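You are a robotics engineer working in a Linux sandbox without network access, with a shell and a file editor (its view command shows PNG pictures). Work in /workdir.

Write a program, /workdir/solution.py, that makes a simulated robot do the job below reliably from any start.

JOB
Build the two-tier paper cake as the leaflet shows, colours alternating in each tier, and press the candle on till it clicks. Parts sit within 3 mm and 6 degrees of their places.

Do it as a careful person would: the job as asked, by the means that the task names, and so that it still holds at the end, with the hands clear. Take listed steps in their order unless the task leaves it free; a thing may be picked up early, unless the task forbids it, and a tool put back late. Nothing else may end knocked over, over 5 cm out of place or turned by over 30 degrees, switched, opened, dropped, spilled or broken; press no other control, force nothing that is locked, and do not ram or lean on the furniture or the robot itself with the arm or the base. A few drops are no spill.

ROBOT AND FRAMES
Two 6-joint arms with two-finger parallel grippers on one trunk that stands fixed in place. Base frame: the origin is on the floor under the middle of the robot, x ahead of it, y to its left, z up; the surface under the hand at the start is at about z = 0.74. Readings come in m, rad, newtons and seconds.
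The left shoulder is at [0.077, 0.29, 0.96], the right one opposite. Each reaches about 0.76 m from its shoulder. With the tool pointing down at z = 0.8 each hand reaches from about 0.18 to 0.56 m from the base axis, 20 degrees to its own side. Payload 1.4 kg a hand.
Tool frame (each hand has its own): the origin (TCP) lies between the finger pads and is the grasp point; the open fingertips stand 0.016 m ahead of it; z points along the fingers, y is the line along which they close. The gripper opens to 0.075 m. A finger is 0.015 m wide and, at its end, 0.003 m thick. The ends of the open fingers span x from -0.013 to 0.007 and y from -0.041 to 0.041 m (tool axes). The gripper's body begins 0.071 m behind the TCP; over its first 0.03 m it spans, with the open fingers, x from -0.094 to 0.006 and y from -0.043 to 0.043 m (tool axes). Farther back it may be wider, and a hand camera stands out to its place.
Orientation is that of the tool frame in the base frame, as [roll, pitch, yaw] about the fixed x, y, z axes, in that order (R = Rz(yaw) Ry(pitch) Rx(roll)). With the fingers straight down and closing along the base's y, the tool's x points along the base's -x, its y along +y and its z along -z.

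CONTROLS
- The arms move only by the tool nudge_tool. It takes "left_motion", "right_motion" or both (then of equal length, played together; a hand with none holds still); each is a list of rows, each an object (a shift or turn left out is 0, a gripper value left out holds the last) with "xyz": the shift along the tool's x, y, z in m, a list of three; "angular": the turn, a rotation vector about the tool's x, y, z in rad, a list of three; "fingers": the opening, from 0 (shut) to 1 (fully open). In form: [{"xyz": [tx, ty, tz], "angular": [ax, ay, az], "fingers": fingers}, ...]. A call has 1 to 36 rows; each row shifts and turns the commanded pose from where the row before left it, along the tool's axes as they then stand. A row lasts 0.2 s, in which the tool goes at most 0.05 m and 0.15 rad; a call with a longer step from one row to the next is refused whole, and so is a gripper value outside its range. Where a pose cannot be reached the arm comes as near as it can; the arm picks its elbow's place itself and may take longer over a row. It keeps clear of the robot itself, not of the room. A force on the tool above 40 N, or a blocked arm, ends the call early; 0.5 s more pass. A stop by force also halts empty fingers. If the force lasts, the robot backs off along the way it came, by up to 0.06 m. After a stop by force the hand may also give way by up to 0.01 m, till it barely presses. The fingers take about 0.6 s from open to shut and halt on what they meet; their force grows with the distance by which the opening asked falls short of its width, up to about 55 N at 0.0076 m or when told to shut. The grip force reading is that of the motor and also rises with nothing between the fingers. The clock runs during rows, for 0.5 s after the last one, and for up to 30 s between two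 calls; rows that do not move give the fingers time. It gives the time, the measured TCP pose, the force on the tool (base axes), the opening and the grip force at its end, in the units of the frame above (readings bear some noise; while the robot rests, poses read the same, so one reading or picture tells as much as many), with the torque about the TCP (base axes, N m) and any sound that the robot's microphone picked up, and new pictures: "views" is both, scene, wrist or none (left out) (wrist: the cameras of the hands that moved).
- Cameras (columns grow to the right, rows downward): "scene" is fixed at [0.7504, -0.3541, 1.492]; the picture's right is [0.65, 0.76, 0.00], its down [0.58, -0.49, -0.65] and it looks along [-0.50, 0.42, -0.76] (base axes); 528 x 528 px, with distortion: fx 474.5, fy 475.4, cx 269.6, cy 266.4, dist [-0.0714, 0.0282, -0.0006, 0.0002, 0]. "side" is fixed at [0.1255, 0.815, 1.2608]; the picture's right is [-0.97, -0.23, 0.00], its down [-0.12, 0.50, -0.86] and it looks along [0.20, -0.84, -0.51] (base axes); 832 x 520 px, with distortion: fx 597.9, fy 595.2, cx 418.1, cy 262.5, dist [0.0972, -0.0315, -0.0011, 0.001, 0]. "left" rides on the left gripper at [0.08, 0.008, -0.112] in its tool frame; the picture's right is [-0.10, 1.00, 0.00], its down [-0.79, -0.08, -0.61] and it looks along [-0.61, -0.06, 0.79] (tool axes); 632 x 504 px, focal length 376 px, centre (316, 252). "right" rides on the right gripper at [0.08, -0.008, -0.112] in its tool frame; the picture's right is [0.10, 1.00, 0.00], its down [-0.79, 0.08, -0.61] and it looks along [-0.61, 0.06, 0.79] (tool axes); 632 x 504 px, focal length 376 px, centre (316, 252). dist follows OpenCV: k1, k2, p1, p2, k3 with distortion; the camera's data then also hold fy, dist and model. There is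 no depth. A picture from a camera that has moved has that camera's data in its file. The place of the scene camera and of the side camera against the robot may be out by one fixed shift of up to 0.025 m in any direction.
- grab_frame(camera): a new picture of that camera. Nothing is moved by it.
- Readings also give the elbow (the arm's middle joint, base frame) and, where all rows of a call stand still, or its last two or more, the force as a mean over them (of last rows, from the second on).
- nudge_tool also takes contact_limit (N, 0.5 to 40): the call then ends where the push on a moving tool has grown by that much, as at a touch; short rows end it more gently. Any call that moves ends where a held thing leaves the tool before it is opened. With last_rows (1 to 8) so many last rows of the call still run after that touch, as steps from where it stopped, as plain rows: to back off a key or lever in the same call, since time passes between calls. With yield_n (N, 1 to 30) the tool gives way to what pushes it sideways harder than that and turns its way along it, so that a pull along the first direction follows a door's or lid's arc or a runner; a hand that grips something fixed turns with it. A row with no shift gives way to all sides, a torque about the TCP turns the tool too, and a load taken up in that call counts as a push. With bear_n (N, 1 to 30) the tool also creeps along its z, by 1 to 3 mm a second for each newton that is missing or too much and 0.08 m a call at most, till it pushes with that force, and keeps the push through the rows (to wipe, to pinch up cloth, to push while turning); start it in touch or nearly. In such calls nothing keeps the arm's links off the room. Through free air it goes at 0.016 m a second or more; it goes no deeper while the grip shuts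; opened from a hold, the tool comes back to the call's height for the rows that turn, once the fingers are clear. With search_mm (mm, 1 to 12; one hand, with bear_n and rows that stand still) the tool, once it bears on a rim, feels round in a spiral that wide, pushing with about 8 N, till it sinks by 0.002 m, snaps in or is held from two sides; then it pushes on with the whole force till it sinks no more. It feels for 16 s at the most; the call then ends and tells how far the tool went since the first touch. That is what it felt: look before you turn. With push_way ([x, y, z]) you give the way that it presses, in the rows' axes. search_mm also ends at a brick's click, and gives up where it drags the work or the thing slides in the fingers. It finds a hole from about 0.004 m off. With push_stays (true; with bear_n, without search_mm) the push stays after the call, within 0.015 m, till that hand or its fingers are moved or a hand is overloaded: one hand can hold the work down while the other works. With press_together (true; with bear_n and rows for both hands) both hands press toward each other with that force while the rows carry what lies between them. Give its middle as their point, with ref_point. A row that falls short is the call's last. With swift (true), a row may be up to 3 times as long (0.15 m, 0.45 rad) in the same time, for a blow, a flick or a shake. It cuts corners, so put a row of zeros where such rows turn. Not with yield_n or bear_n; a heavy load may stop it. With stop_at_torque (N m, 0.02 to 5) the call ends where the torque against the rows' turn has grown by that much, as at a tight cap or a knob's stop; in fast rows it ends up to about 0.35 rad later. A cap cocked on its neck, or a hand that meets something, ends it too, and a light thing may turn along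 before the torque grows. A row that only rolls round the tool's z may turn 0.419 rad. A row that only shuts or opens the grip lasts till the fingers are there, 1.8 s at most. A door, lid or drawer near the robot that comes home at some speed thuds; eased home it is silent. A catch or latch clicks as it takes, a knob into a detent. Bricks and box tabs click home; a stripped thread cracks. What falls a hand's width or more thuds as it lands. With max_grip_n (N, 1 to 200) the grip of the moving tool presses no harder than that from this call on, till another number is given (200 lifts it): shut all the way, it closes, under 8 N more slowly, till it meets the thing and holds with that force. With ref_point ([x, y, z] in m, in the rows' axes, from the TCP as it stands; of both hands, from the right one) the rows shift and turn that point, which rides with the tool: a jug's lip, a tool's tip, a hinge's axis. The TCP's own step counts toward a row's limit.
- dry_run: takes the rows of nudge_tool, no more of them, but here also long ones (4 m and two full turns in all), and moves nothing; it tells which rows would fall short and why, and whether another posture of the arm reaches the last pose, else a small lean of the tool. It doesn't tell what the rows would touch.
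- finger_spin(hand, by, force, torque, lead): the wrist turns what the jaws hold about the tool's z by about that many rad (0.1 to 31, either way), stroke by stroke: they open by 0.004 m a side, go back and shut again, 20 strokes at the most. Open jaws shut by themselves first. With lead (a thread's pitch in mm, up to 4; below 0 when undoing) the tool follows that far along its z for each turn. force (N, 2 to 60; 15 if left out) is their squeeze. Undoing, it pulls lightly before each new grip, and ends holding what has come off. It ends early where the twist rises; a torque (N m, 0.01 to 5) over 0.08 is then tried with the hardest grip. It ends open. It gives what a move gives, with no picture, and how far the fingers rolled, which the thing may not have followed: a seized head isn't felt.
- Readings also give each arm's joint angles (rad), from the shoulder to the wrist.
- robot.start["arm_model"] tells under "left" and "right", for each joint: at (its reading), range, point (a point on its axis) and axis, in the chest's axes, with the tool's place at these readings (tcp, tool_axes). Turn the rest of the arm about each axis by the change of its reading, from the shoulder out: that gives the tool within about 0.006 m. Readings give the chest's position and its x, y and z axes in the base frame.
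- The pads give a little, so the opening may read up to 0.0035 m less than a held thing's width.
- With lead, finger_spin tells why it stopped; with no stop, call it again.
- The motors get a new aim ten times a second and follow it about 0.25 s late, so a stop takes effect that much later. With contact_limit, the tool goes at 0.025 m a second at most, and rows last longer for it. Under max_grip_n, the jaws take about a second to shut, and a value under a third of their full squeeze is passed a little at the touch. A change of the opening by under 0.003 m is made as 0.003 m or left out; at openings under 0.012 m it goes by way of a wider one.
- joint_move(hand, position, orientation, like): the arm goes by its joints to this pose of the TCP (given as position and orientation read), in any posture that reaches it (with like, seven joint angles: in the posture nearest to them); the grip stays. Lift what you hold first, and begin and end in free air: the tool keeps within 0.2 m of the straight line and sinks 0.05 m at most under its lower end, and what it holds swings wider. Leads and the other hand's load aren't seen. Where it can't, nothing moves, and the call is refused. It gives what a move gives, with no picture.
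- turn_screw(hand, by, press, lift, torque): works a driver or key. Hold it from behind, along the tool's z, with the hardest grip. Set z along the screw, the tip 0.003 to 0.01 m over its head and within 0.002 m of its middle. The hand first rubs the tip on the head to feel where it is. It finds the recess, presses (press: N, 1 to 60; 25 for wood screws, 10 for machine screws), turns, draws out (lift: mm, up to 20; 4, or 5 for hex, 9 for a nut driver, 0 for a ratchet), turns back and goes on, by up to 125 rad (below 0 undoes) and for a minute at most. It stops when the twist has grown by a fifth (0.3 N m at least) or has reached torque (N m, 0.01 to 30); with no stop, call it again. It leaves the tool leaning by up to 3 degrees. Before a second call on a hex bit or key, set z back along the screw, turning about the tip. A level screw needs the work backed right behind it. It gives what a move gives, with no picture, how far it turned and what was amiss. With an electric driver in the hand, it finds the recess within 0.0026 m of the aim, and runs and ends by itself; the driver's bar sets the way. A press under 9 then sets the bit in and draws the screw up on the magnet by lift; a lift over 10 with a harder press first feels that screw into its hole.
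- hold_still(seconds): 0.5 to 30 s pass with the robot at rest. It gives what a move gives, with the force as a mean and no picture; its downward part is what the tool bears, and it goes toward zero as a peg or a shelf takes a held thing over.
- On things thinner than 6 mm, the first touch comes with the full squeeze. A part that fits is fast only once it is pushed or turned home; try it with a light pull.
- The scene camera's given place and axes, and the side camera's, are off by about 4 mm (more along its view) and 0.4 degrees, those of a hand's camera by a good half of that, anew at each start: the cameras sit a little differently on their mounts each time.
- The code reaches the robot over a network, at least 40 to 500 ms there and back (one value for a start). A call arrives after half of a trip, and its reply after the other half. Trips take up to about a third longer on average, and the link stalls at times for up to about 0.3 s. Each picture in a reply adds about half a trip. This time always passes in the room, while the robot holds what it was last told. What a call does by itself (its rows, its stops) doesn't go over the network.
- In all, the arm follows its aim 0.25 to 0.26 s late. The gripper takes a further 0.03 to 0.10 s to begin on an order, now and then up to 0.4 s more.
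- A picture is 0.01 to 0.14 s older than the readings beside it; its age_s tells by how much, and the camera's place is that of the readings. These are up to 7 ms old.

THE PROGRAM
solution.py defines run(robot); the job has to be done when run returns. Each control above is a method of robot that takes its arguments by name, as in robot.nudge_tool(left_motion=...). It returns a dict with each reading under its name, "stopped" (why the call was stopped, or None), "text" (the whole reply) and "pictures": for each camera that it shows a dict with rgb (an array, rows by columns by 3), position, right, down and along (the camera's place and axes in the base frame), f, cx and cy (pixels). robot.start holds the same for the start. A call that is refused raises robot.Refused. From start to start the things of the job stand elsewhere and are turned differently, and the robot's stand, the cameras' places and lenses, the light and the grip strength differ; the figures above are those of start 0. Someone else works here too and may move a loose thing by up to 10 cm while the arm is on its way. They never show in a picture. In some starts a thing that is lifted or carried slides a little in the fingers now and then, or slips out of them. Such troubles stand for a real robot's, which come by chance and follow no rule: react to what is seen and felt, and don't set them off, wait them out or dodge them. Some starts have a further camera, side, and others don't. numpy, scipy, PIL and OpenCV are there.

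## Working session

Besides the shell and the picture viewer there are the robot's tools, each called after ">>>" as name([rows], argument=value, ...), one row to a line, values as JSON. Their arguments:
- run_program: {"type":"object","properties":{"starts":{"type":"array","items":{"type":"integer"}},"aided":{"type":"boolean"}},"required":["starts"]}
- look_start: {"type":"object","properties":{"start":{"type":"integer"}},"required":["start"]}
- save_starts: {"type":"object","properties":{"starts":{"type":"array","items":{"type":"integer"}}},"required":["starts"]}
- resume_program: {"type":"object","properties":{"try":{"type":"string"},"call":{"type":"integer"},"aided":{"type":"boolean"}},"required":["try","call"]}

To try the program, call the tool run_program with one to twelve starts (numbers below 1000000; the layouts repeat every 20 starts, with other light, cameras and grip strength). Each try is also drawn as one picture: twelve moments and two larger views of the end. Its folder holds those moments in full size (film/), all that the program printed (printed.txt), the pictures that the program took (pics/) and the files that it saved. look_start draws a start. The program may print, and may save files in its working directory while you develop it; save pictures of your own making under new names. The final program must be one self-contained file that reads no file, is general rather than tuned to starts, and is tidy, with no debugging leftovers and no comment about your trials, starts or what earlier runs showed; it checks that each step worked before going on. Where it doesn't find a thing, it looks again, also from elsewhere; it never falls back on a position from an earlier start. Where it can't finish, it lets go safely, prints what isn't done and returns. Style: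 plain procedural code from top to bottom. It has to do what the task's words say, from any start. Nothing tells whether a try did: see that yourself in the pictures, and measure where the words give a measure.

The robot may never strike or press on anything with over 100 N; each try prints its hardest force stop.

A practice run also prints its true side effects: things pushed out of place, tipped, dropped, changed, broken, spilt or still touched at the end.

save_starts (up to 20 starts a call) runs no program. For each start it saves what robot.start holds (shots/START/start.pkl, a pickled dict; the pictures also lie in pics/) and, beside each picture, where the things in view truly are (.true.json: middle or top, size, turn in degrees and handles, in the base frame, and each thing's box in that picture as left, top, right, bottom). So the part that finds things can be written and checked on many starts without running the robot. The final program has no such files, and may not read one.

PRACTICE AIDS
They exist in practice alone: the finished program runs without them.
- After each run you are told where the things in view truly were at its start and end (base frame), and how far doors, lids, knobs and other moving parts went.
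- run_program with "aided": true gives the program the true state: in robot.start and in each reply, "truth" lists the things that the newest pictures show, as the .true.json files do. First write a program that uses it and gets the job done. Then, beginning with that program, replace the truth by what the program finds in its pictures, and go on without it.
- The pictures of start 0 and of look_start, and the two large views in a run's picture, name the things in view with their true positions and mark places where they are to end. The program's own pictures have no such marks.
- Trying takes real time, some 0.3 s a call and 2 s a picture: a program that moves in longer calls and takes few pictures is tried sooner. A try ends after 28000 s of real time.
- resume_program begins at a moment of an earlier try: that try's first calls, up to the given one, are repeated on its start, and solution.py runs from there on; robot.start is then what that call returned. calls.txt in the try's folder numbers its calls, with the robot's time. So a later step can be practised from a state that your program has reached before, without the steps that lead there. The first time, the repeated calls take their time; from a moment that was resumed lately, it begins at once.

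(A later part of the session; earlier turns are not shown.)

```bash
cd /workdir; ls -la . src dev; wc -l src/*; cat src/p1_geometry.py src/p2_models.py
```

```text
.:
total 96
drwxr-xr-x 10 agent agent  4096 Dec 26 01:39 .
drwxr-xr-x 22 root  root   4096 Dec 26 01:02 ..
drwxr-xr-x  2 agent agent  4096 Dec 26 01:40 __pycache__
drwxr-xr-x  2 agent agent  4096 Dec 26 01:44 dev
drwxr-xr-x  2 agent agent  4096 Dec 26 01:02 pics
drwxr-xr-x  8 agent agent  4096 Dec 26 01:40 runs
drwxr-xr-x 42 agent agent  4096 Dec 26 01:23 shots
-rw-r--r--  1 agent agent 46286 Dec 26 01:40 solution.py
drwxr-xr-x  2 agent agent  4096 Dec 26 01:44 src
drwxr-xr-x  3 agent agent  4096 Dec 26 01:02 start0
drwxr-xr-x  2 agent agent 12288 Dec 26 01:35 tmp

dev:
total 124
drwxr-xr-x  2 agent agent 4096 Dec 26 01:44 .
drwxr-xr-x 10 agent agent 4096 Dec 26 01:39 ..
-rw-r--r--  1 agent agent 1067 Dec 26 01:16 ba1.py
-rw-r--r--  1 agent agent 2924 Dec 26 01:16 ba2.py
-rw-r--r--  1 agent agent 2702 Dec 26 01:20 ba3.py
-rw-r--r--  1 agent agent 4274 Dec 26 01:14 base.py
-rw-r--r--  1 agent agent  786 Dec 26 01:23 col1.py
-rw-r--r--  1 agent agent 2149 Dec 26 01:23 col2.py
-rw-r--r--  1 agent agent  221 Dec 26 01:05 crop.py
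-rw-r--r--  1 agent agent 1286 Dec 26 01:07 e1.py
-rw-r--r--  1 agent agent 1023 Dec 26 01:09 e2.py
-rw-r--r--  1 agent agent 1432 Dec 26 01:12 e3.py
-rw-r--r--  1 agent agent  377 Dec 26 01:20 kin1.py
-rw-r--r--  1 agent agent 1630 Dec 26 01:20 kin2.py
-rw-r--r--  1 agent agent  307 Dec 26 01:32 lib.py
-rwxr-xr-x  1 agent agent  158 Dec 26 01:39 mk.sh
-rw-r--r--  1 agent agent  744 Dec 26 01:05 mont.py
-rw-r--r--  1 agent agent 2450 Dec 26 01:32 show.py
-rw-r--r--  1 agent agent  997 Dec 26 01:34 t_col.py
-rw-r--r--  1 agent agent  850 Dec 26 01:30 t_ik.py
-rw-r--r--  1 agent agent 1455 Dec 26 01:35 t_log.py
-rw-r--r--  1 agent agent 1655 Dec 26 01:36 t_match.py
-rw-r--r--  1 agent agent 1608 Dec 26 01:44 t_plan.py
-rw-r--r--  1 agent agent  498 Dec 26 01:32 t_start.py
-rw-r--r--  1 agent agent  991 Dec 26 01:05 tab.py
-rw-r--r--  1 agent agent 9233 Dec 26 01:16 vis0.py
-rw-r--r--  1 agent agent 2184 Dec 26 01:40 wrap.py
-rw-r--r--  1 agent agent 1845 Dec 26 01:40 x1.py

src:
total 68
drwxr-xr-x  2 agent agent  4096 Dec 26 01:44 .
drwxr-xr-x 10 agent agent  4096 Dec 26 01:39 ..
-rw-r--r--  1 agent agent  1930 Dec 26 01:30 p1_geometry.py
-rw-r--r--  1 agent agent  9924 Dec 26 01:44 p2_models.py
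-rw-r--r--  1 agent agent  5434 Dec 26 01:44 p3_arms.py
-rw-r--r--  1 agent agent 19340 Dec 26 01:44 p4_vision.py
-rw-r--r--  1 agent agent  6789 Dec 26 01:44 p5_motion.py
-rw-r--r--  1 agent agent  5385 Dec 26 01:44 p6_plan.py
   78 src/p1_geometry.py
  178 src/p2_models.py
  118 src/p3_arms.py
  390 src/p4_vision.py
  148 src/p5_motion.py
  102 src/p6_plan.py
 1014 total
"""Build the two-tier paper cake and press the candle on.

The hand cameras fit outline models of the parts. One Kalman filter holds the poses of the
parts together with the errors of both arms, so every picture also calibrates the arm.
Lengths are in millimetres and angles in radians.
"""
import cv2
import numpy as np
from numpy.linalg import inv, norm
from scipy.spatial.transform import Rotation

HANDS = ("left", "right")
UP = np.array([0.0, 0.0, 1.0])
NONE = np.zeros(3)
DEGREE = np.pi / 180
TRAY_HEIGHT = 745.0

state = {}


# ---------------------------------------------------------------- frames

def rotation(vector):
    return cv2.Rodrigues(np.array(vector, float))[0]


def rotation_vector(matrix):
    return Rotation.from_matrix(matrix[:3, :3]).as_rotvec()


def frame(place=NONE, turn=NONE):
    pose = np.eye(4)
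    pose[:3, :3] = rotation(turn) if np.ndim(turn) == 1 else turn
    pose[:3, 3] = place
    return pose


def shifted(pose, shift):
    return frame(shift) @ pose


def carried(pose, points):
    return np.asarray(points) @ pose[:3, :3].T + pose[:3, 3]


def skew(v):
    return np.array([[0, -v[2], v[1]], [v[2], 0, -v[0]], [-v[1], v[0], 0]])


def adjoint(pose):
    """Map a small shift and turn in the axes of pose to a twist about the base origin."""
    matrix = np.zeros((6, 6))
    matrix[:3, :3] = matrix[3:, 3:] = pose[:3, :3]
    matrix[:3, 3:] = skew(pose[:3, 3]) @ pose[:3, :3]
    return matrix


def angle_about(axis, a, b):
    return np.arctan2(axis @ skew(a) @ b, a @ b - (a @ axis) * (b @ axis))


def wrapped(angle):
    return (angle + np.pi) % (2 * np.pi) - np.pi


def heading(pose):
    return np.arctan2(pose[1, 0], pose[0, 0])


def tilt(pose):
    return np.arccos(np.clip(pose[2, 2], -1, 1))


def between(a, b, share):
    turn = rotation_vector(a[:3, :3].T @ b[:3, :3])
    return frame(a[:3, 3] + share * (b[:3, 3] - a[:3, 3]), a[:3, :3] @ rotation(share * turn))


# ---------------------------------------------------------------- models of the parts

# log(R/G), log(B/G) and log(G) against the tray's teal, then the spread of each
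COLOURS = {
    "any": (0.00, 0.00, 0.00, 9.0, 9.0, 9.0),
    "teal": (0.00, 0.00, -0.10, 0.06, 0.06, 0.6),
    "gold": (0.45, -0.77, -0.35, 0.10, 0.14, 0.8),
    "paper": (0.23, -0.05, 0.05, 0.09, 0.11, 0.6),
    "tube": (0.23, -0.08, -0.30, 0.10, 0.14, 0.7),
    "wood": (0.40, -0.35, -0.40, 0.13, 0.18, 0.8),
    "blue": (-0.25, 0.37, -0.65, 0.16, 0.11, 0.8),
    "wax": (-0.03, 0.22, -0.45, 0.22, 0.13, 0.8),
    "flame": (0.70, -1.10, -0.45, 0.14, 0.30, 0.8),
    "finger": (0.22, -0.05, -1.60, 0.16, 0.16, 0.6),
    "pink": (0.61, 0.13, -0.25, 0.12, 0.07, 0.7),
    "pink rose": (1.30, 0.28, -1.60, 0.30, 0.16, 0.8),
    "brown": (0.55, -0.20, -0.95, 0.09, 0.08, 0.6),
    "brown rose": (0.30, -0.18, -0.40, 0.10, 0.09, 0.7),
    "yellow": (0.37, -0.90, -0.05, 0.08, 0.16, 0.65),
    "yellow rose": (0.85, -0.69, -0.90, 0.18, 0.20, 0.7),
    "white": (0.24, -0.03, 0.05, 0.07, 0.06, 0.6),
    "white rose": (0.76, 0.20, -0.90, 0.18, 0.10, 0.7),
}
COLOUR_TABLE = np.array(list(COLOURS.values()), np.float32)
COLOUR = {name: index for index, name in enumerate(COLOURS)}


def line(a, b, count, inward, facing, colour):
    """Outline samples: point, tangent, way into the coloured face, face normal, colour."""
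    a, b = np.array(a, float), np.array(b, float)
    return [np.r_[a + (i + 0.5) / count * (b - a), (b - a) / norm(b - a), inward, facing, COLOUR[colour]]
            for i in range(count)]


def spokes(count, half=np.pi):
    angles = ((np.arange(count) + 0.5) / count * 2 - 1) * half
    return np.c_[np.cos(angles), np.sin(angles), np.zeros(count)]


def circle(radius, z, count, inward, facing, colour, x=0.0, half=np.pi):
    """As line; inward is (radial, upward) and facing is radial."""
    return [np.r_[radius * out + (x, 0, z), skew(UP) @ out, inward[0] * out + inward[1] * UP,
                  facing * out, COLOUR[colour]] for out in spokes(count, half)]


def patch(radii, z, count, colour, x=0.0, half=np.pi, sign=1):
    """Samples of a level face: point and colour; a negative colour must be absent there."""
    return [np.r_[radius * out + (x, 0, z), sign * COLOUR[colour]]
            for radius in radii for out in spokes(count, half)]


def prism(corners, low, high):
    """A convex solid as planes: outward normal and offset."""
    corners = np.array(corners, float)[:, :2]
    sides = np.roll(corners, -1, 0) - corners
    normals = np.c_[sides[:, 1], -sides[:, 0]] / norm(sides, axis=1)[:, None]
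    walls = np.c_[normals, np.zeros(len(corners)), (normals * corners).sum(1)]
    return np.vstack([walls, (0, 0, 1, high), (0, 0, -1, -low)])


def cylinder(radius, low, high, x=0.0, count=12):
    return prism(radius * spokes(count) + (x, 0, 0), low, high)


def wedge_model(colour, tip, corner, radius, height, rose_x):
    rose, rose_top = colour + " rose", height + 13.7
    bend = ((radius - corner[0]) ** 2 + corner[1] ** 2) / (2 * (radius - corner[0]))
    half, count = np.arcsin(corner[1] / bend), round(radius / 4.3)
    edges = circle(bend, height, count, (-1, 0), 0, colour, radius - bend, half)
    edges += circle(bend, 0, count, (0, 1), 1, "any", radius - bend, half)
    edges += line((tip[0], -tip[1], height), (*tip, height), 3, (1, 0, 0), NONE, colour)
    edges += circle(9, rose_top, 16, (-1, 0), -1, rose, rose_x) + circle(8.2, height, 16, (0, 1), 1, rose, rose_x)
    faces = patch([3], rose_top, 4, rose, rose_x) + patch([6.5], rose_top, 8, rose, rose_x)
    faces += patch([radius + 5], height, 5, colour, half=0.35, sign=-1)
    for side in (-1, 1):
        a, b = np.array([tip[0], side * tip[1], 0]), np.array([corner[0], side * corner[1], 0])
        out = side * skew(UP) @ (b - a) / norm(b - a)
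        top = height * UP
        edges += line(a + top, b + top, count, -out, NONE, colour) + line(a, b, count, UP, out, "any")
        for foot in (a, b):
            edges += line(foot, foot + top, 6, (0.6 * radius, 0, 0) - foot, NONE, "any")
        for share in np.linspace(0.1, 0.92, 8):
            point = a + share * (b - a) + top
            faces += [np.r_[point - 3.5 * out, COLOUR[colour]], np.r_[point + 4 * out, -COLOUR[colour]]]
    outline = np.vstack([(*tip, 0), (tip[0], -tip[1], 0),
                         bend * spokes(5, half * 1.25) + (radius - bend, 0, 0)])
    return {"edges": np.array(edges), "faces": np.array(faces), "round": False,
            "posts": [(rose_x, 9, height + 4, rose_top, 3, rose)],
            "solids": [prism(outline, 0, height), cylinder(9, height, rose_top, rose_x)],
            "bulk": np.array([(rose_x, 9, rose_top), (0.67 * radius, 1.15 * corner[1], height - 4),
                              (0.33 * radius, 18, height - 4)]),
            "middle": np.array([(tip[0] + radius) / 2, 0, height / 2]), "size": radius * 0.53,
            "grip": np.array([rose_x, 0, height + 2.5]), "width": 18.0, "height": height}


def plate_model(radius, floor, rim, hub, hub_top):
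    inner, outer, rim_top = rim
    count = round(radius * 1.25)
    edges = circle(radius, 0, count, (0, 1), 1, "any") + circle(radius, floor, count, (-1, 0), -1, "gold")
    edges += circle(outer, rim_top, count, (-1, 0), 0, "paper") + circle(inner, rim_top, count, (1, 0), 0, "paper")
    edges += circle(inner, floor, count, (-1, 0), -1, "gold")
    edges += circle(hub, hub_top, 20, (-1, 0), 0, "paper") + circle(hub, floor, 20, (1, 0), 1, "gold")
    faces = patch([inner * 0.6, inner - 7], floor, 20, "gold") + patch([hub - 3.5], hub_top, 6, "paper")
    faces += patch([radius + 8], 0, 20, "gold", sign=-1)
    return {"edges": np.array(edges), "faces": np.array(faces), "round": True,
            "posts": [(0, hub, floor, hub_top, 10, "tube")],
            "solids": [cylinder(hub, floor, hub_top), cylinder(radius - 0.5, 0, floor - 0.5, count=24)],
            "bulk": np.array([(0, radius, rim_top), (0, hub, hub_top)]),
            "middle": np.array([0, 0, floor]), "size": radius, "floor": floor, "rim": rim_top, "hub": hub_top}


def drum_model():
    model = plate_model(96.6, 12.1, (86.7, 90.4, 18.9), 12.5, 52.3)
    model["posts"].append((0, 4, 52.3, 113, 16, "wood"))
    model["solids"].append(cylinder(4, 52.3, 118))
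    return {**model, "bulk": np.vstack([model["bulk"], (0, 4, 118)])}


def board_model():
    model = plate_model(56.2, 2.85, (52.4, 55.8, 8.9), 10.55, 50.6)
    model["edges"] = np.vstack([model["edges"], circle(4.4, 50.6, 12, (1, 0), 0, "paper")])
    return {**model, "grip": np.array([0, 0, 32.0]), "width": 21.1}


def candle_model():
    edges = circle(11, 0, 20, (0, 1), 1, "any") + circle(11, 3.85, 20, (-1, 0), -1, "gold")
    edges += circle(7.4, 3.85, 16, (0, 1), 1, "blue") + circle(7.4, 45.1, 16, (-1, 0), 0, "blue")
    edges += circle(7.5, 15, 14, (0, -1), 1, "blue") + circle(7.5, 38, 14, (0, 1), 1, "blue")
    faces = sum((patch([4], z, 4, "wax") for z in (10, 18, 26, 34)), []) + patch([4], 41, 6, "blue")
    faces += patch([1], 58, 3, "flame") + patch([14], 4, 8, "blue", sign=-1)
    return {"edges": np.array(edges), "faces": np.array(faces), "round": True,
            "posts": [(0, 7.4, 3.85, 45.1, 16, "wax"), (0, 4.1, 53, 58, 3, "flame")],
            "solids": [cylinder(7.4, 3.85, 45.1), cylinder(4, 45.1, 67), cylinder(11, 0, 3.85)],
            "bulk": np.array([(0, 11, 67)]),
            "middle": np.array([0, 0, 25.0]), "size": 14.0, "grip": np.array([0, 0, 7.0]), "width": 14.8}


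def finger_model(side):
    inward = np.array([0, -side, 0])
    edges = line((6.8, side * 2.7, 15.8), (6.8, side * 7.5, -11.2), 12, inward, NONE, "finger")
    edges += line((6.8, side * 7.5, -11.2), (6.8, side * 19, -38.7), 11, inward, NONE, "finger")
    edges += line((6.8, 0, 15.8), (6.8, side * 2.7, 15.8), 2, -UP, NONE, "finger")
    edges += line((6.8, 0, 15.8), (-5.8, 0, 15.8), 5, -inward, NONE, "finger")
    edges += line((-5.8, 0, 15.8), (-40.1, side * 1.5, -24.2), 16, -inward, NONE, "finger")
    return {"edges": np.array(edges), "posts": [], "middle": NONE}


def gripper_solids(gap):
    """The fingers and the body of the gripper, in the tool frame."""
    solids = [np.array([(1, 0, 0, 7), (-1, 0, 0, 94), (0, 1, 0, 48), (0, -1, 0, 48), (0, 0, 1, -58), (0, 0, -1, 200)])]
    for side in (-1, 1):
        for thick, slope, low, high in ((5.6, 0.18, -11.5, 16), (2.8, 0.42, -60, -11.5)):
            planes = np.array([(1, 0, 0, 7), (-1, 0, 0.95, 22), (0, 0, 1, high), (0, 0, -1, -low),
                               (0, -side, 0, -gap / 2), (0, side, slope, gap / 2 + thick)])
            solids.append(planes / norm(planes[:, :3], axis=1)[:, None])
    return solids


def gripper_points(gap):
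    """Points all over the fingers, the gripper's body and the camera, in the tool frame."""
    points = [(x, y, z) for x in np.linspace(-94, 7, 11) for y in np.linspace(-48, 48, 11) for z in (-60, -105)]
    points += [(x, y, z) for x in np.linspace(15, 110, 10) for y in np.linspace(-32, 32, 7)
               for z in (-112 + 0.7 * max(min(x, 95) - 70, 0), -135)]
    for z in np.linspace(16, -56, 10):
        thick = max(5.6 - 0.18 * z, 2.8 - 0.42 * z)
        points += [(x, side * (gap / 2 + y), z) for x in np.linspace(0.95 * z - 22, 7, int(3 + (16 - z) / 9))
                   for y in (0, thick / 2, thick) for side in (-1, 1)]
    return np.array(points)


MODELS = {"drum": drum_model(), "board": board_model(), "candle": candle_model(),
          "finger+": finger_model(1), "finger-": finger_model(-1)}
LARGE, SMALL = ("pink", "brown"), ("yellow", "white")
MODELS.update({name: wedge_model(name, (12.2, 5.07), (78.55, 32.59), 85, 39.7, 68.9) for name in LARGE})
MODELS.update({name: wedge_model(name, (11.6, 6.06), (45.27, 25.47), 52, 31.7, 36.3) for name in SMALL})
KIT = ["drum"] + 4 * ["pink"] + 4 * ["brown"] + ["board"] + 3 * ["yellow"] + 3 * ["white"] + ["candle"]
```

```bash
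cd /workdir; cat src/p3_arms.py src/p5_motion.py src/p6_plan.py
```

```text
# ---------------------------------------------------------------- arms

# The errors of an arm, as the filter holds them.
OFFSET, SAG, STAND, PLAY, MOUNT = slice(0, 6), slice(6, 12), slice(12, 18), slice(18, 24), slice(24, 30)
ERROR_SPREAD = np.r_[[0.035] * 6, 0, 2e-5, 3e-5, 8e-5, 8e-5, 0, [20] * 3, [0.012] * 3,
                     [0.6] * 3, [0.0035] * 3, [1.5] * 3, [0.003] * 3]
ARM_SIZE = len(ERROR_SPREAD)
JOINTS = [0, 1, 3, 4, 5, 6]
LEAST_BEND = 0.25
# A joint starts to turn when its aim is FRICTION away from the middle of its dead band, which lies at LEAD.
FRICTION = np.array([0.006, 0.023, 0.015, 0.015, 0.016, 0.016])
LEAD = np.array([0, -0.004, -0.001, -0.002, 0, 0])


def read_pose(reply, hand):
    turn = Rotation.from_euler("xyz", reply[hand + "_orientation"]).as_matrix()
    return frame(1000 * np.array(reply[hand + "_position"]), turn)


def camera_pose(picture):
    axes = np.transpose([picture["right"], picture["down"], picture["along"]])
    return frame(1000 * np.array(picture["position"]), Rotation.from_matrix(axes).as_matrix())


def load_arm(start, hand):
    model, chest = start["arm_model"][hand], np.array(start["chest position"])
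    axes = np.array(model["axis"])[JOINTS]
    axes /= norm(axes, axis=1)[:, None]
    points = 1000 * (np.array(model["point"])[JOINTS] + chest)
    tool = Rotation.from_matrix(np.transpose(model["tool_axes"])).as_matrix()
    first = HANDS.index(hand) * ARM_SIZE
    return {"at": np.array(model["at"])[JOINTS], "range": np.array(model["range"])[JOINTS],
            "axes": axes, "points": points, "tool": frame(1000 * (model["tcp"] + chest), tool),
            "wrist": points[5] + axes[5] * (axes[5] @ (points[4] - points[5])),
            "mount": inv(read_pose(start, hand)) @ camera_pose(start["pictures"][hand]),
            "errors": np.zeros(ARM_SIZE), "columns": slice(first, first + ARM_SIZE),
            "command": read_pose(start, hand), "lead": LEAD.copy(), "friction": FRICTION.copy(),
            "teal": np.array([-0.2, -0.01, 4.92, 1.0])}


def chain(arm, joints):
    """The tool's pose by the arm model, and the twist of each joint."""
    pose, twists = np.eye(4), np.zeros((6, 6))
    for i, (axis, point) in enumerate(zip(arm["axes"], arm["points"])):
        twists[3:, i] = pose[:3, :3] @ axis
        twists[:3, i] = skew(carried(pose, point)) @ twists[3:, i]
        turn = rotation(axis * (joints[i] - arm["at"][i]))
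        pose = pose @ frame(point - turn @ point, turn)
    return pose @ arm["tool"], twists


def model_joints(arm, tool):
    """Invert chain. A pose beyond reach is drawn in; also give by how much."""
    (swing, pitch, _, _, yaw, roll), points = arm["axes"], arm["points"]
    motion = tool @ inv(arm["tool"])
    wrist = carried(motion, arm["wrist"]) - points[0]
    base = angle_about(swing, arm["wrist"] - points[0], wrist)
    back = rotation(-base * swing)
    turn = back @ motion[:3, :3]
    total = angle_about(pitch, skew(pitch) @ roll, skew(pitch) @ turn @ roll)
    turn = rotation(-total * pitch) @ turn
    fifth = angle_about(yaw, roll, turn @ roll)
    sixth = angle_about(roll, yaw, rotation(-fifth * yaw) @ turn @ yaw)
    upper, fore = points[2] - points[1], points[3] - points[2]
    span = points[0] + back @ wrist + rotation(total * pitch) @ (points[3] - arm["wrist"]) - points[1]
    squares, product = upper @ upper + fore @ fore, 2 * norm(upper) * norm(fore)
    room = np.sqrt(max(squares + product * np.cos(LEAST_BEND) - span[2] ** 2, 1.0))
    short = max(norm(span[:2]) - room, 0.0)
    span[:2] *= 1 - short / norm(span[:2])
    elbow = np.arccos(np.clip((span @ span - squares) / product, -1, 1)) - angle_about(pitch, upper, fore)
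    shoulder = angle_about(pitch, upper + rotation(elbow * pitch) @ fore, span)
    joints = arm["at"] + (base, shoulder, elbow, total - shoulder - elbow, fifth, sixth)
    return wrapped(joints), short


def levers(arm, joints):
    """How fast each joint lifts the gripper's weight."""
    pose, twists = chain(arm, joints)
    return twists[2] - skew(carried(pose, (-40, 0, -100)))[2] @ twists[3:]


def corrections(arm):
    errors, shoulder = arm["errors"], frame(arm["points"][0])
    return shoulder @ frame(*errors[STAND].reshape(2, 3)) @ inv(shoulder), frame(*errors[PLAY].reshape(2, 3))


def true_tool(arm, joints):
    """The tool's true pose at these readings, and its twist for each error of the arm."""
    lever, (stand, play) = levers(arm, joints), corrections(arm)
    pose, twists = chain(arm, joints + arm["errors"][OFFSET] + arm["errors"][SAG] * lever)
    pose, twists = stand @ pose @ play, adjoint(stand) @ twists
    return pose, np.hstack([twists, twists * lever, adjoint(frame(arm["points"][0])), adjoint(pose), np.zeros((6, 6))])


def joints_for(arm, tool):
    """Invert true_tool; also give how far the pose lies beyond reach."""
    stand, play = corrections(arm)
    joints, short = model_joints(arm, inv(stand) @ tool @ inv(play))
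    joints = joints - arm["errors"][OFFSET]
    return joints - arm["errors"][SAG] * levers(arm, joints), short


def joint_room(arm, joints):
    return min((joints - arm["range"][:, 0]).min(), (arm["range"][:, 1] - joints).min())


def joints_now(hand):
    return model_joints(state[hand], read_pose(state["reply"], hand))[0]


def tool_now(hand):
    return true_tool(state[hand], joints_now(hand))[0]


def gap_now(hand):
    return 1000 * state["reply"][hand + "_finger_gap"]


# ---------------------------------------------------------------- moving

POINTING_DOWN = np.diag([-1.0, 1.0, -1.0])
PARKED = {"left": (250, 490, 960), "right": (250, -440, 960)}
FULL_GAP = 75.0
SLAB = np.array([150.0, 880.0])


def tool_pose(place, yaw=0.0, lean=0.0):
    """The fingers point down, leaning away from the camera's side."""
    return frame(place, rotation(yaw * UP) @ rotation((0, -lean, 0)) @ POINTING_DOWN)


def within_range(hand, joints):
    limits = state[hand]["range"]
    return np.clip(joints, limits[:, 0] + 0.04, limits[:, 1] - 0.04)


def anchor(hand):
    """Give the arm a known aim at the place where it stands."""
    arm = state[hand]
    arm["command"] = chain(arm, within_range(hand, joints_now(hand)) + arm["lead"])[0]
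    state["reply"] = state["robot"].joint_move(
        hand=hand, position=(arm["command"][:3, 3] / 1000).tolist(),
        orientation=Rotation.from_matrix(arm["command"][:3, :3]).as_euler("xyz").tolist())


def rows_to(command, goal, reach=48.0, swing=0.145):
    """Rows of nudge_tool that lead from one aim to another."""
    step = inv(command) @ goal
    count = int(max(norm(step[:3, 3]) / reach, norm(rotation_vector(step)) / swing)) + 1
    poses = [between(command, goal, i / count) for i in range(count + 1)]
    steps = [inv(a) @ b for a, b in zip(poses, poses[1:])]
    return [{"xyz": (step[:3, 3] / 1000).tolist(), "angular": rotation_vector(step).tolist()} for step in steps]


def drive(hand, aims, gap=None, **options):
    """Play joint aims, a row for each. False if the call was cut short."""
    arm, rows = state[hand], []
    for joints in aims:
        goal = chain(arm, joints)[0]
        rows += rows_to(arm["command"], goal)
        arm["command"] = goal
    if gap is not None:
        rows[0]["fingers"] = min(gap / FULL_GAP, 1.0)
    for first in range(0, len(rows), 36):
        reply = state["reply"] = state["robot"].nudge_tool(**{hand + "_motion": rows[first:first + 36]}, **options)
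        if reply["stopped"] or "out of reach" in reply["text"]:
            anchor(hand)
            return False
    return True


def follow(hand, path, gap=None, free=True):
    """Lead the joints along a path, each aimed ahead by its friction, which moves in free air refine."""
    arm, aims, last = state[hand], [], joints_now(hand)
    for joints in path:
        way, last = np.clip((joints - last) / 0.001, -1, 1), joints
        aims.append(joints + arm["lead"] + arm["friction"] * way)
    done = drive(hand, aims + 2 * aims[-1:] + [last + arm["lead"]], gap)
    if done and free:
        lag = np.clip(last - joints_now(hand), -0.012, 0.012) * (abs(way) == 1)
        arm["lead"] = np.clip(arm["lead"] + 0.25 * lag, LEAD - 0.6 * FRICTION, LEAD + 0.6 * FRICTION)
        arm["friction"] = np.clip(arm["friction"] + 0.15 * lag * way, 0.6 * FRICTION, 1.4 * FRICTION)
    return done


def straight_path(hand, start, goal, step):
    count = int(max(norm(goal[:3, 3] - start[:3, 3]) / step, norm(rotation_vector(inv(start) @ goal)) / 0.08)) + 1
    return [within_range(hand, joints_for(state[hand], between(start, goal, (i + 1) / count))[0]) for i in range(count)]


def glide(hand, goal, step=8.0, gap=None, free=True):
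    return follow(hand, straight_path(hand, tool_now(hand), goal, step), gap, free)


def settle(hand, goal, point=NONE, level=0.6, upward=1.2):
    """Push the joints through their friction until a point of the tool is where goal has it."""
    arm, push = state[hand], np.zeros(6)
    for _ in range(7):
        joints = joints_now(hand)
        tool, twists = true_tool(arm, joints)
        miss = carried(goal, point) - carried(tool, point)
        turn = rotation_vector(goal @ inv(tool))
        error = within_range(hand, joints_for(arm, goal)[0]) - joints
        if abs(miss[2]) < upward and norm(turn) < 0.014 and norm(miss[:2]) < 2.5:
            if norm(miss[:2]) < level:
                return True
            slopes = (twists[:3] - skew(carried(tool, point)) @ twists[3:])[:2, 3:5]
            error = np.r_[0, 0, 0, np.linalg.solve(slopes.T @ slopes + 900 * np.eye(2), slopes.T @ miss[:2]), 0]
        error[abs(error) < 0.001] = 0
        again = push * error > 0
        push = np.where(again, push + np.sign(error) * np.maximum(abs(error), 0.15 * FRICTION),
                        0.7 * arm["friction"] * np.sign(error))
        push = np.clip(push, -1.7 * FRICTION, 1.7 * FRICTION)
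        rest = joints + arm["lead"] + error
        if not drive(hand, 3 * [rest + push] + [rest]):
            break
    return False


def look(hand):
    return study(hand, state["robot"].grab_frame(camera=hand)["pictures"][hand])


def set_fingers(hand, gap, **options):
    return drive(hand, 6 * [model_joints(state[hand], state[hand]["command"])[0]], gap, **options)


def held_by(hand):
    return next((part for part in state["parts"] if part["hand"] == hand), None)


def obstacles(skip=None):
    """Upright cylinders round everything that stands on the table: x, y, top and radius."""
    rows = [(0, 0, TRAY_HEIGHT - 6, 2000)] + [(*state[hand]["points"][0, :2], 1020, 48) for hand in HANDS]
    for part in known_parts():
        if part is not skip and not part["hand"]:
            for x, radius, top in MODELS[part["kind"]]["bulk"]:
                rows.append((*carried(part["pose"], (x, 0, top)), radius))
    return np.array(rows)


def clearance(points, cylinders):
    """How far points stay from the cylinders and from the robot's own slab."""
    aside = norm(points[:, None, :2] - cylinders[:, :2], axis=2) - cylinders[:, 3]
    return min(np.maximum(aside, points[:, None, 2] - cylinders[:, 2]).min(), (points[:, ::2] - SLAB).max(1).min())


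def travel(hand, goal, gap=None):
    """Go up, across and down to goal, as low as all that stands between allows."""
    arm, start, held, cylinders = state[hand], tool_now(hand), held_by(hand), obstacles()
    points = gripper_points(gap or gap_now(hand))
    if held:
        points = np.vstack([points, carried(held["pose"], MODELS[held["kind"]]["edges"][::2, :3])])
    for height in max(start[2, 3], goal[2, 3]) + np.arange(0, 200, 10):
        tops = [shifted(pose, (height - pose[2, 3]) * UP) for pose in (start, goal)]
        a, b = (within_range(hand, joints_for(arm, pose)[0]) for pose in tops)
        count = int(max(norm(tops[0] - tops[1]) / 24, abs(b - a).max() / 0.085)) + 2
        across = [a + (b - a) * share for share in (1 - np.cos(np.linspace(0, np.pi, count + 1)[1:])) / 2]
        if all(clearance(carried(true_tool(arm, joints)[0], points), cylinders) > 14 for joints in across):
            break
    path = straight_path(hand, start, tops[0], 15) + across
    if height > goal[2, 3] + 1:
        path += straight_path(hand, tops[1], goal, 15)
    return follow(hand, path, gap)


# ---------------------------------------------------------------- choosing grasps

LEANS = DEGREE * np.array([0, -9, 9, -18, 18, 26, 33, 39, 45])
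SPINS = DEGREE * np.arange(0, 360, 15)
OPEN_BY = 16.0


def grasp_of(model, spin, lean):
    """The tool in the frame of a part, its pads on the upright cylinder by which that is held."""
    turn = tool_pose(NONE, spin, lean)[:3, :3]
    pad, tips = turn @ (0.5, 0, 9), np.array([(6.8, 0, 15.8), (-5.8, 0, 15.8)]) @ turn[2]
    return frame(model["grip"] - (pad[0], pad[1], tips.min()), turn)


def grasp_costs(hand, part, pose, rise):
    """For each lean and spin, how awkward it is to hold the part at pose and by rise above it."""
    arm, model = state[hand], MODELS[part["kind"]]
    costs = np.full((len(LEANS), len(SPINS)), np.inf)
    if norm((carried(pose, model["grip"]) - arm["points"][0])[:2]) > 700:
        return costs
    points, cylinders = gripper_points(model["width"] + OPEN_BY), obstacles(skip=part)
    for row, column in np.ndindex(costs.shape):
        tool = pose @ grasp_of(model, SPINS[column], LEANS[row])
        high, short = joints_for(arm, shifted(tool, rise * UP))
        if short > 0 or high[2] < 0.56 or joint_room(arm, high) < 0.07:
            continue
        room = min(joint_room(arm, high), joint_room(arm, joints_for(arm, tool)[0]))
        clear = clearance(carried(tool, points), cylinders)
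        if room > 0.07 and clear > 3:
            tight = np.maximum([1 - room / 0.35, 1 - (high[2] - 0.56) / 0.4, 2 - clear / 3], 0)
            costs[row, column] = (LEANS[row] / 0.6) ** 2 + tight @ tight + 0.02 * abs(high[5])
    return costs


def turned(part, pose, steps):
    """The pose turned about the part's grip by so many spins."""
    grip = MODELS[part["kind"]]["grip"]
    return pose @ frame(grip, steps * SPINS[1] * UP) @ frame(-grip)


def would_pass(hand, tools):
    """Ask the robot whether it can take these poses with some room to spare."""
    arm, rows, command = state[hand], [], state[hand]["command"]
    for tool in tools:
        for shift in (120 * UP, (-8, 0, -4), 120 * UP):
            goal = chain(arm, within_range(hand, joints_for(arm, shifted(tool, shift))[0]))[0]
            rows.append(rows_to(command, goal, np.inf, np.inf)[0])
            command = goal
    short = state["robot"].dry_run(**{hand + "_motion": rows}).get(hand + " hand would fall short")
    return short


def carries(hand, part, source, costs_there, goal, costs_here, any_turn):
    """The ways to take a part from source to goal in one grasp, each with its cost."""
    ways = []
    for steps in range(len(SPINS)) if any_turn else [0]:
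        costs = costs_there + np.roll(costs_here, -steps, 1)
        for row, column in np.argwhere(np.isfinite(costs)):
            ways.append({"cost": costs[row, column], "hand": hand, "part": part, "source": source, "goal": goal,
                         "steps": steps, "spin": SPINS[column], "lean": LEANS[row]})
    return ways


def free_spots(part):
    """Places on the tray with room for the part, those in the middle of both arms' reach first."""
    model, cylinders, tray = MODELS[part["kind"]], obstacles(skip=part)[1:], state["tray"].astype(np.float32)
    radius = norm(model["edges"][:, :2] - model["grip"][:2], axis=1).max()
    spots = [np.array([x, y, TRAY_HEIGHT]) for x in range(260, 600, 10) for y in range(-350, 480, 10)
             if cv2.pointPolygonTest(tray, (x, y), True) > radius + 4]
    return [spot for spot in spots if clearance(spot[None], cylinders) > radius + 9]


def plan(candidates, goal, rise):
    """The best next carry toward goal: straight there or, if no grasp allows that, to a free spot."""
    kind = candidates[0]["kind"]
    here = {hand: grasp_costs(hand, candidates[0], goal, rise) for hand in HANDS}
    there = [(hand, part, grasp_costs(hand, part, part["pose"], 50)) for hand in HANDS for part in candidates]
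    ways = [{**way, "relay": False} for hand, part, costs in there
            for way in carries(hand, part, part["pose"], costs, goal, here[hand], MODELS[kind]["round"])]
    if not ways or min(way["cost"] for way in ways) > 3.5:
        spots = free_spots(candidates[0])
        for first, part, costs in there:
            for second in HANDS:
                if spots and np.isfinite(costs).any() and np.isfinite(here[second]).any():
                    ways += relays(first, second, part, costs, here[second], spots)
    return sorted(ways, key=lambda way: way["cost"])


def relays(first, second, part, costs_there, costs_here, spots):
    """The ways for the first hand to set a part down so that the second can take it to its goal."""
    shoulders = np.array([state[hand]["points"][0] for hand in (first, second)])
    spot = min(spots, key=lambda place: abs(norm((place - shoulders)[:, :2], axis=1) - 370).max())
    rest = frame(spot - MODELS[part["kind"]]["grip"] * (1, 1, 0))
    key = (first, second)
    down, up = grasp_costs(first, part, rest, 50), grasp_costs(second, part, rest, 50)
    onward = [(np.roll(up, -steps, 1) + costs_here).min() for steps in range(len(SPINS))]
    if MODELS[part["kind"]]["round"]:
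        onward = [min(onward)] * len(SPINS)
    return [{**way, "cost": way["cost"] + onward[way["steps"]] + 2, "relay": True}
            for way in carries(first, part, part["pose"], costs_there, rest, down, True) if onward[way["steps"]] < np.inf]
```

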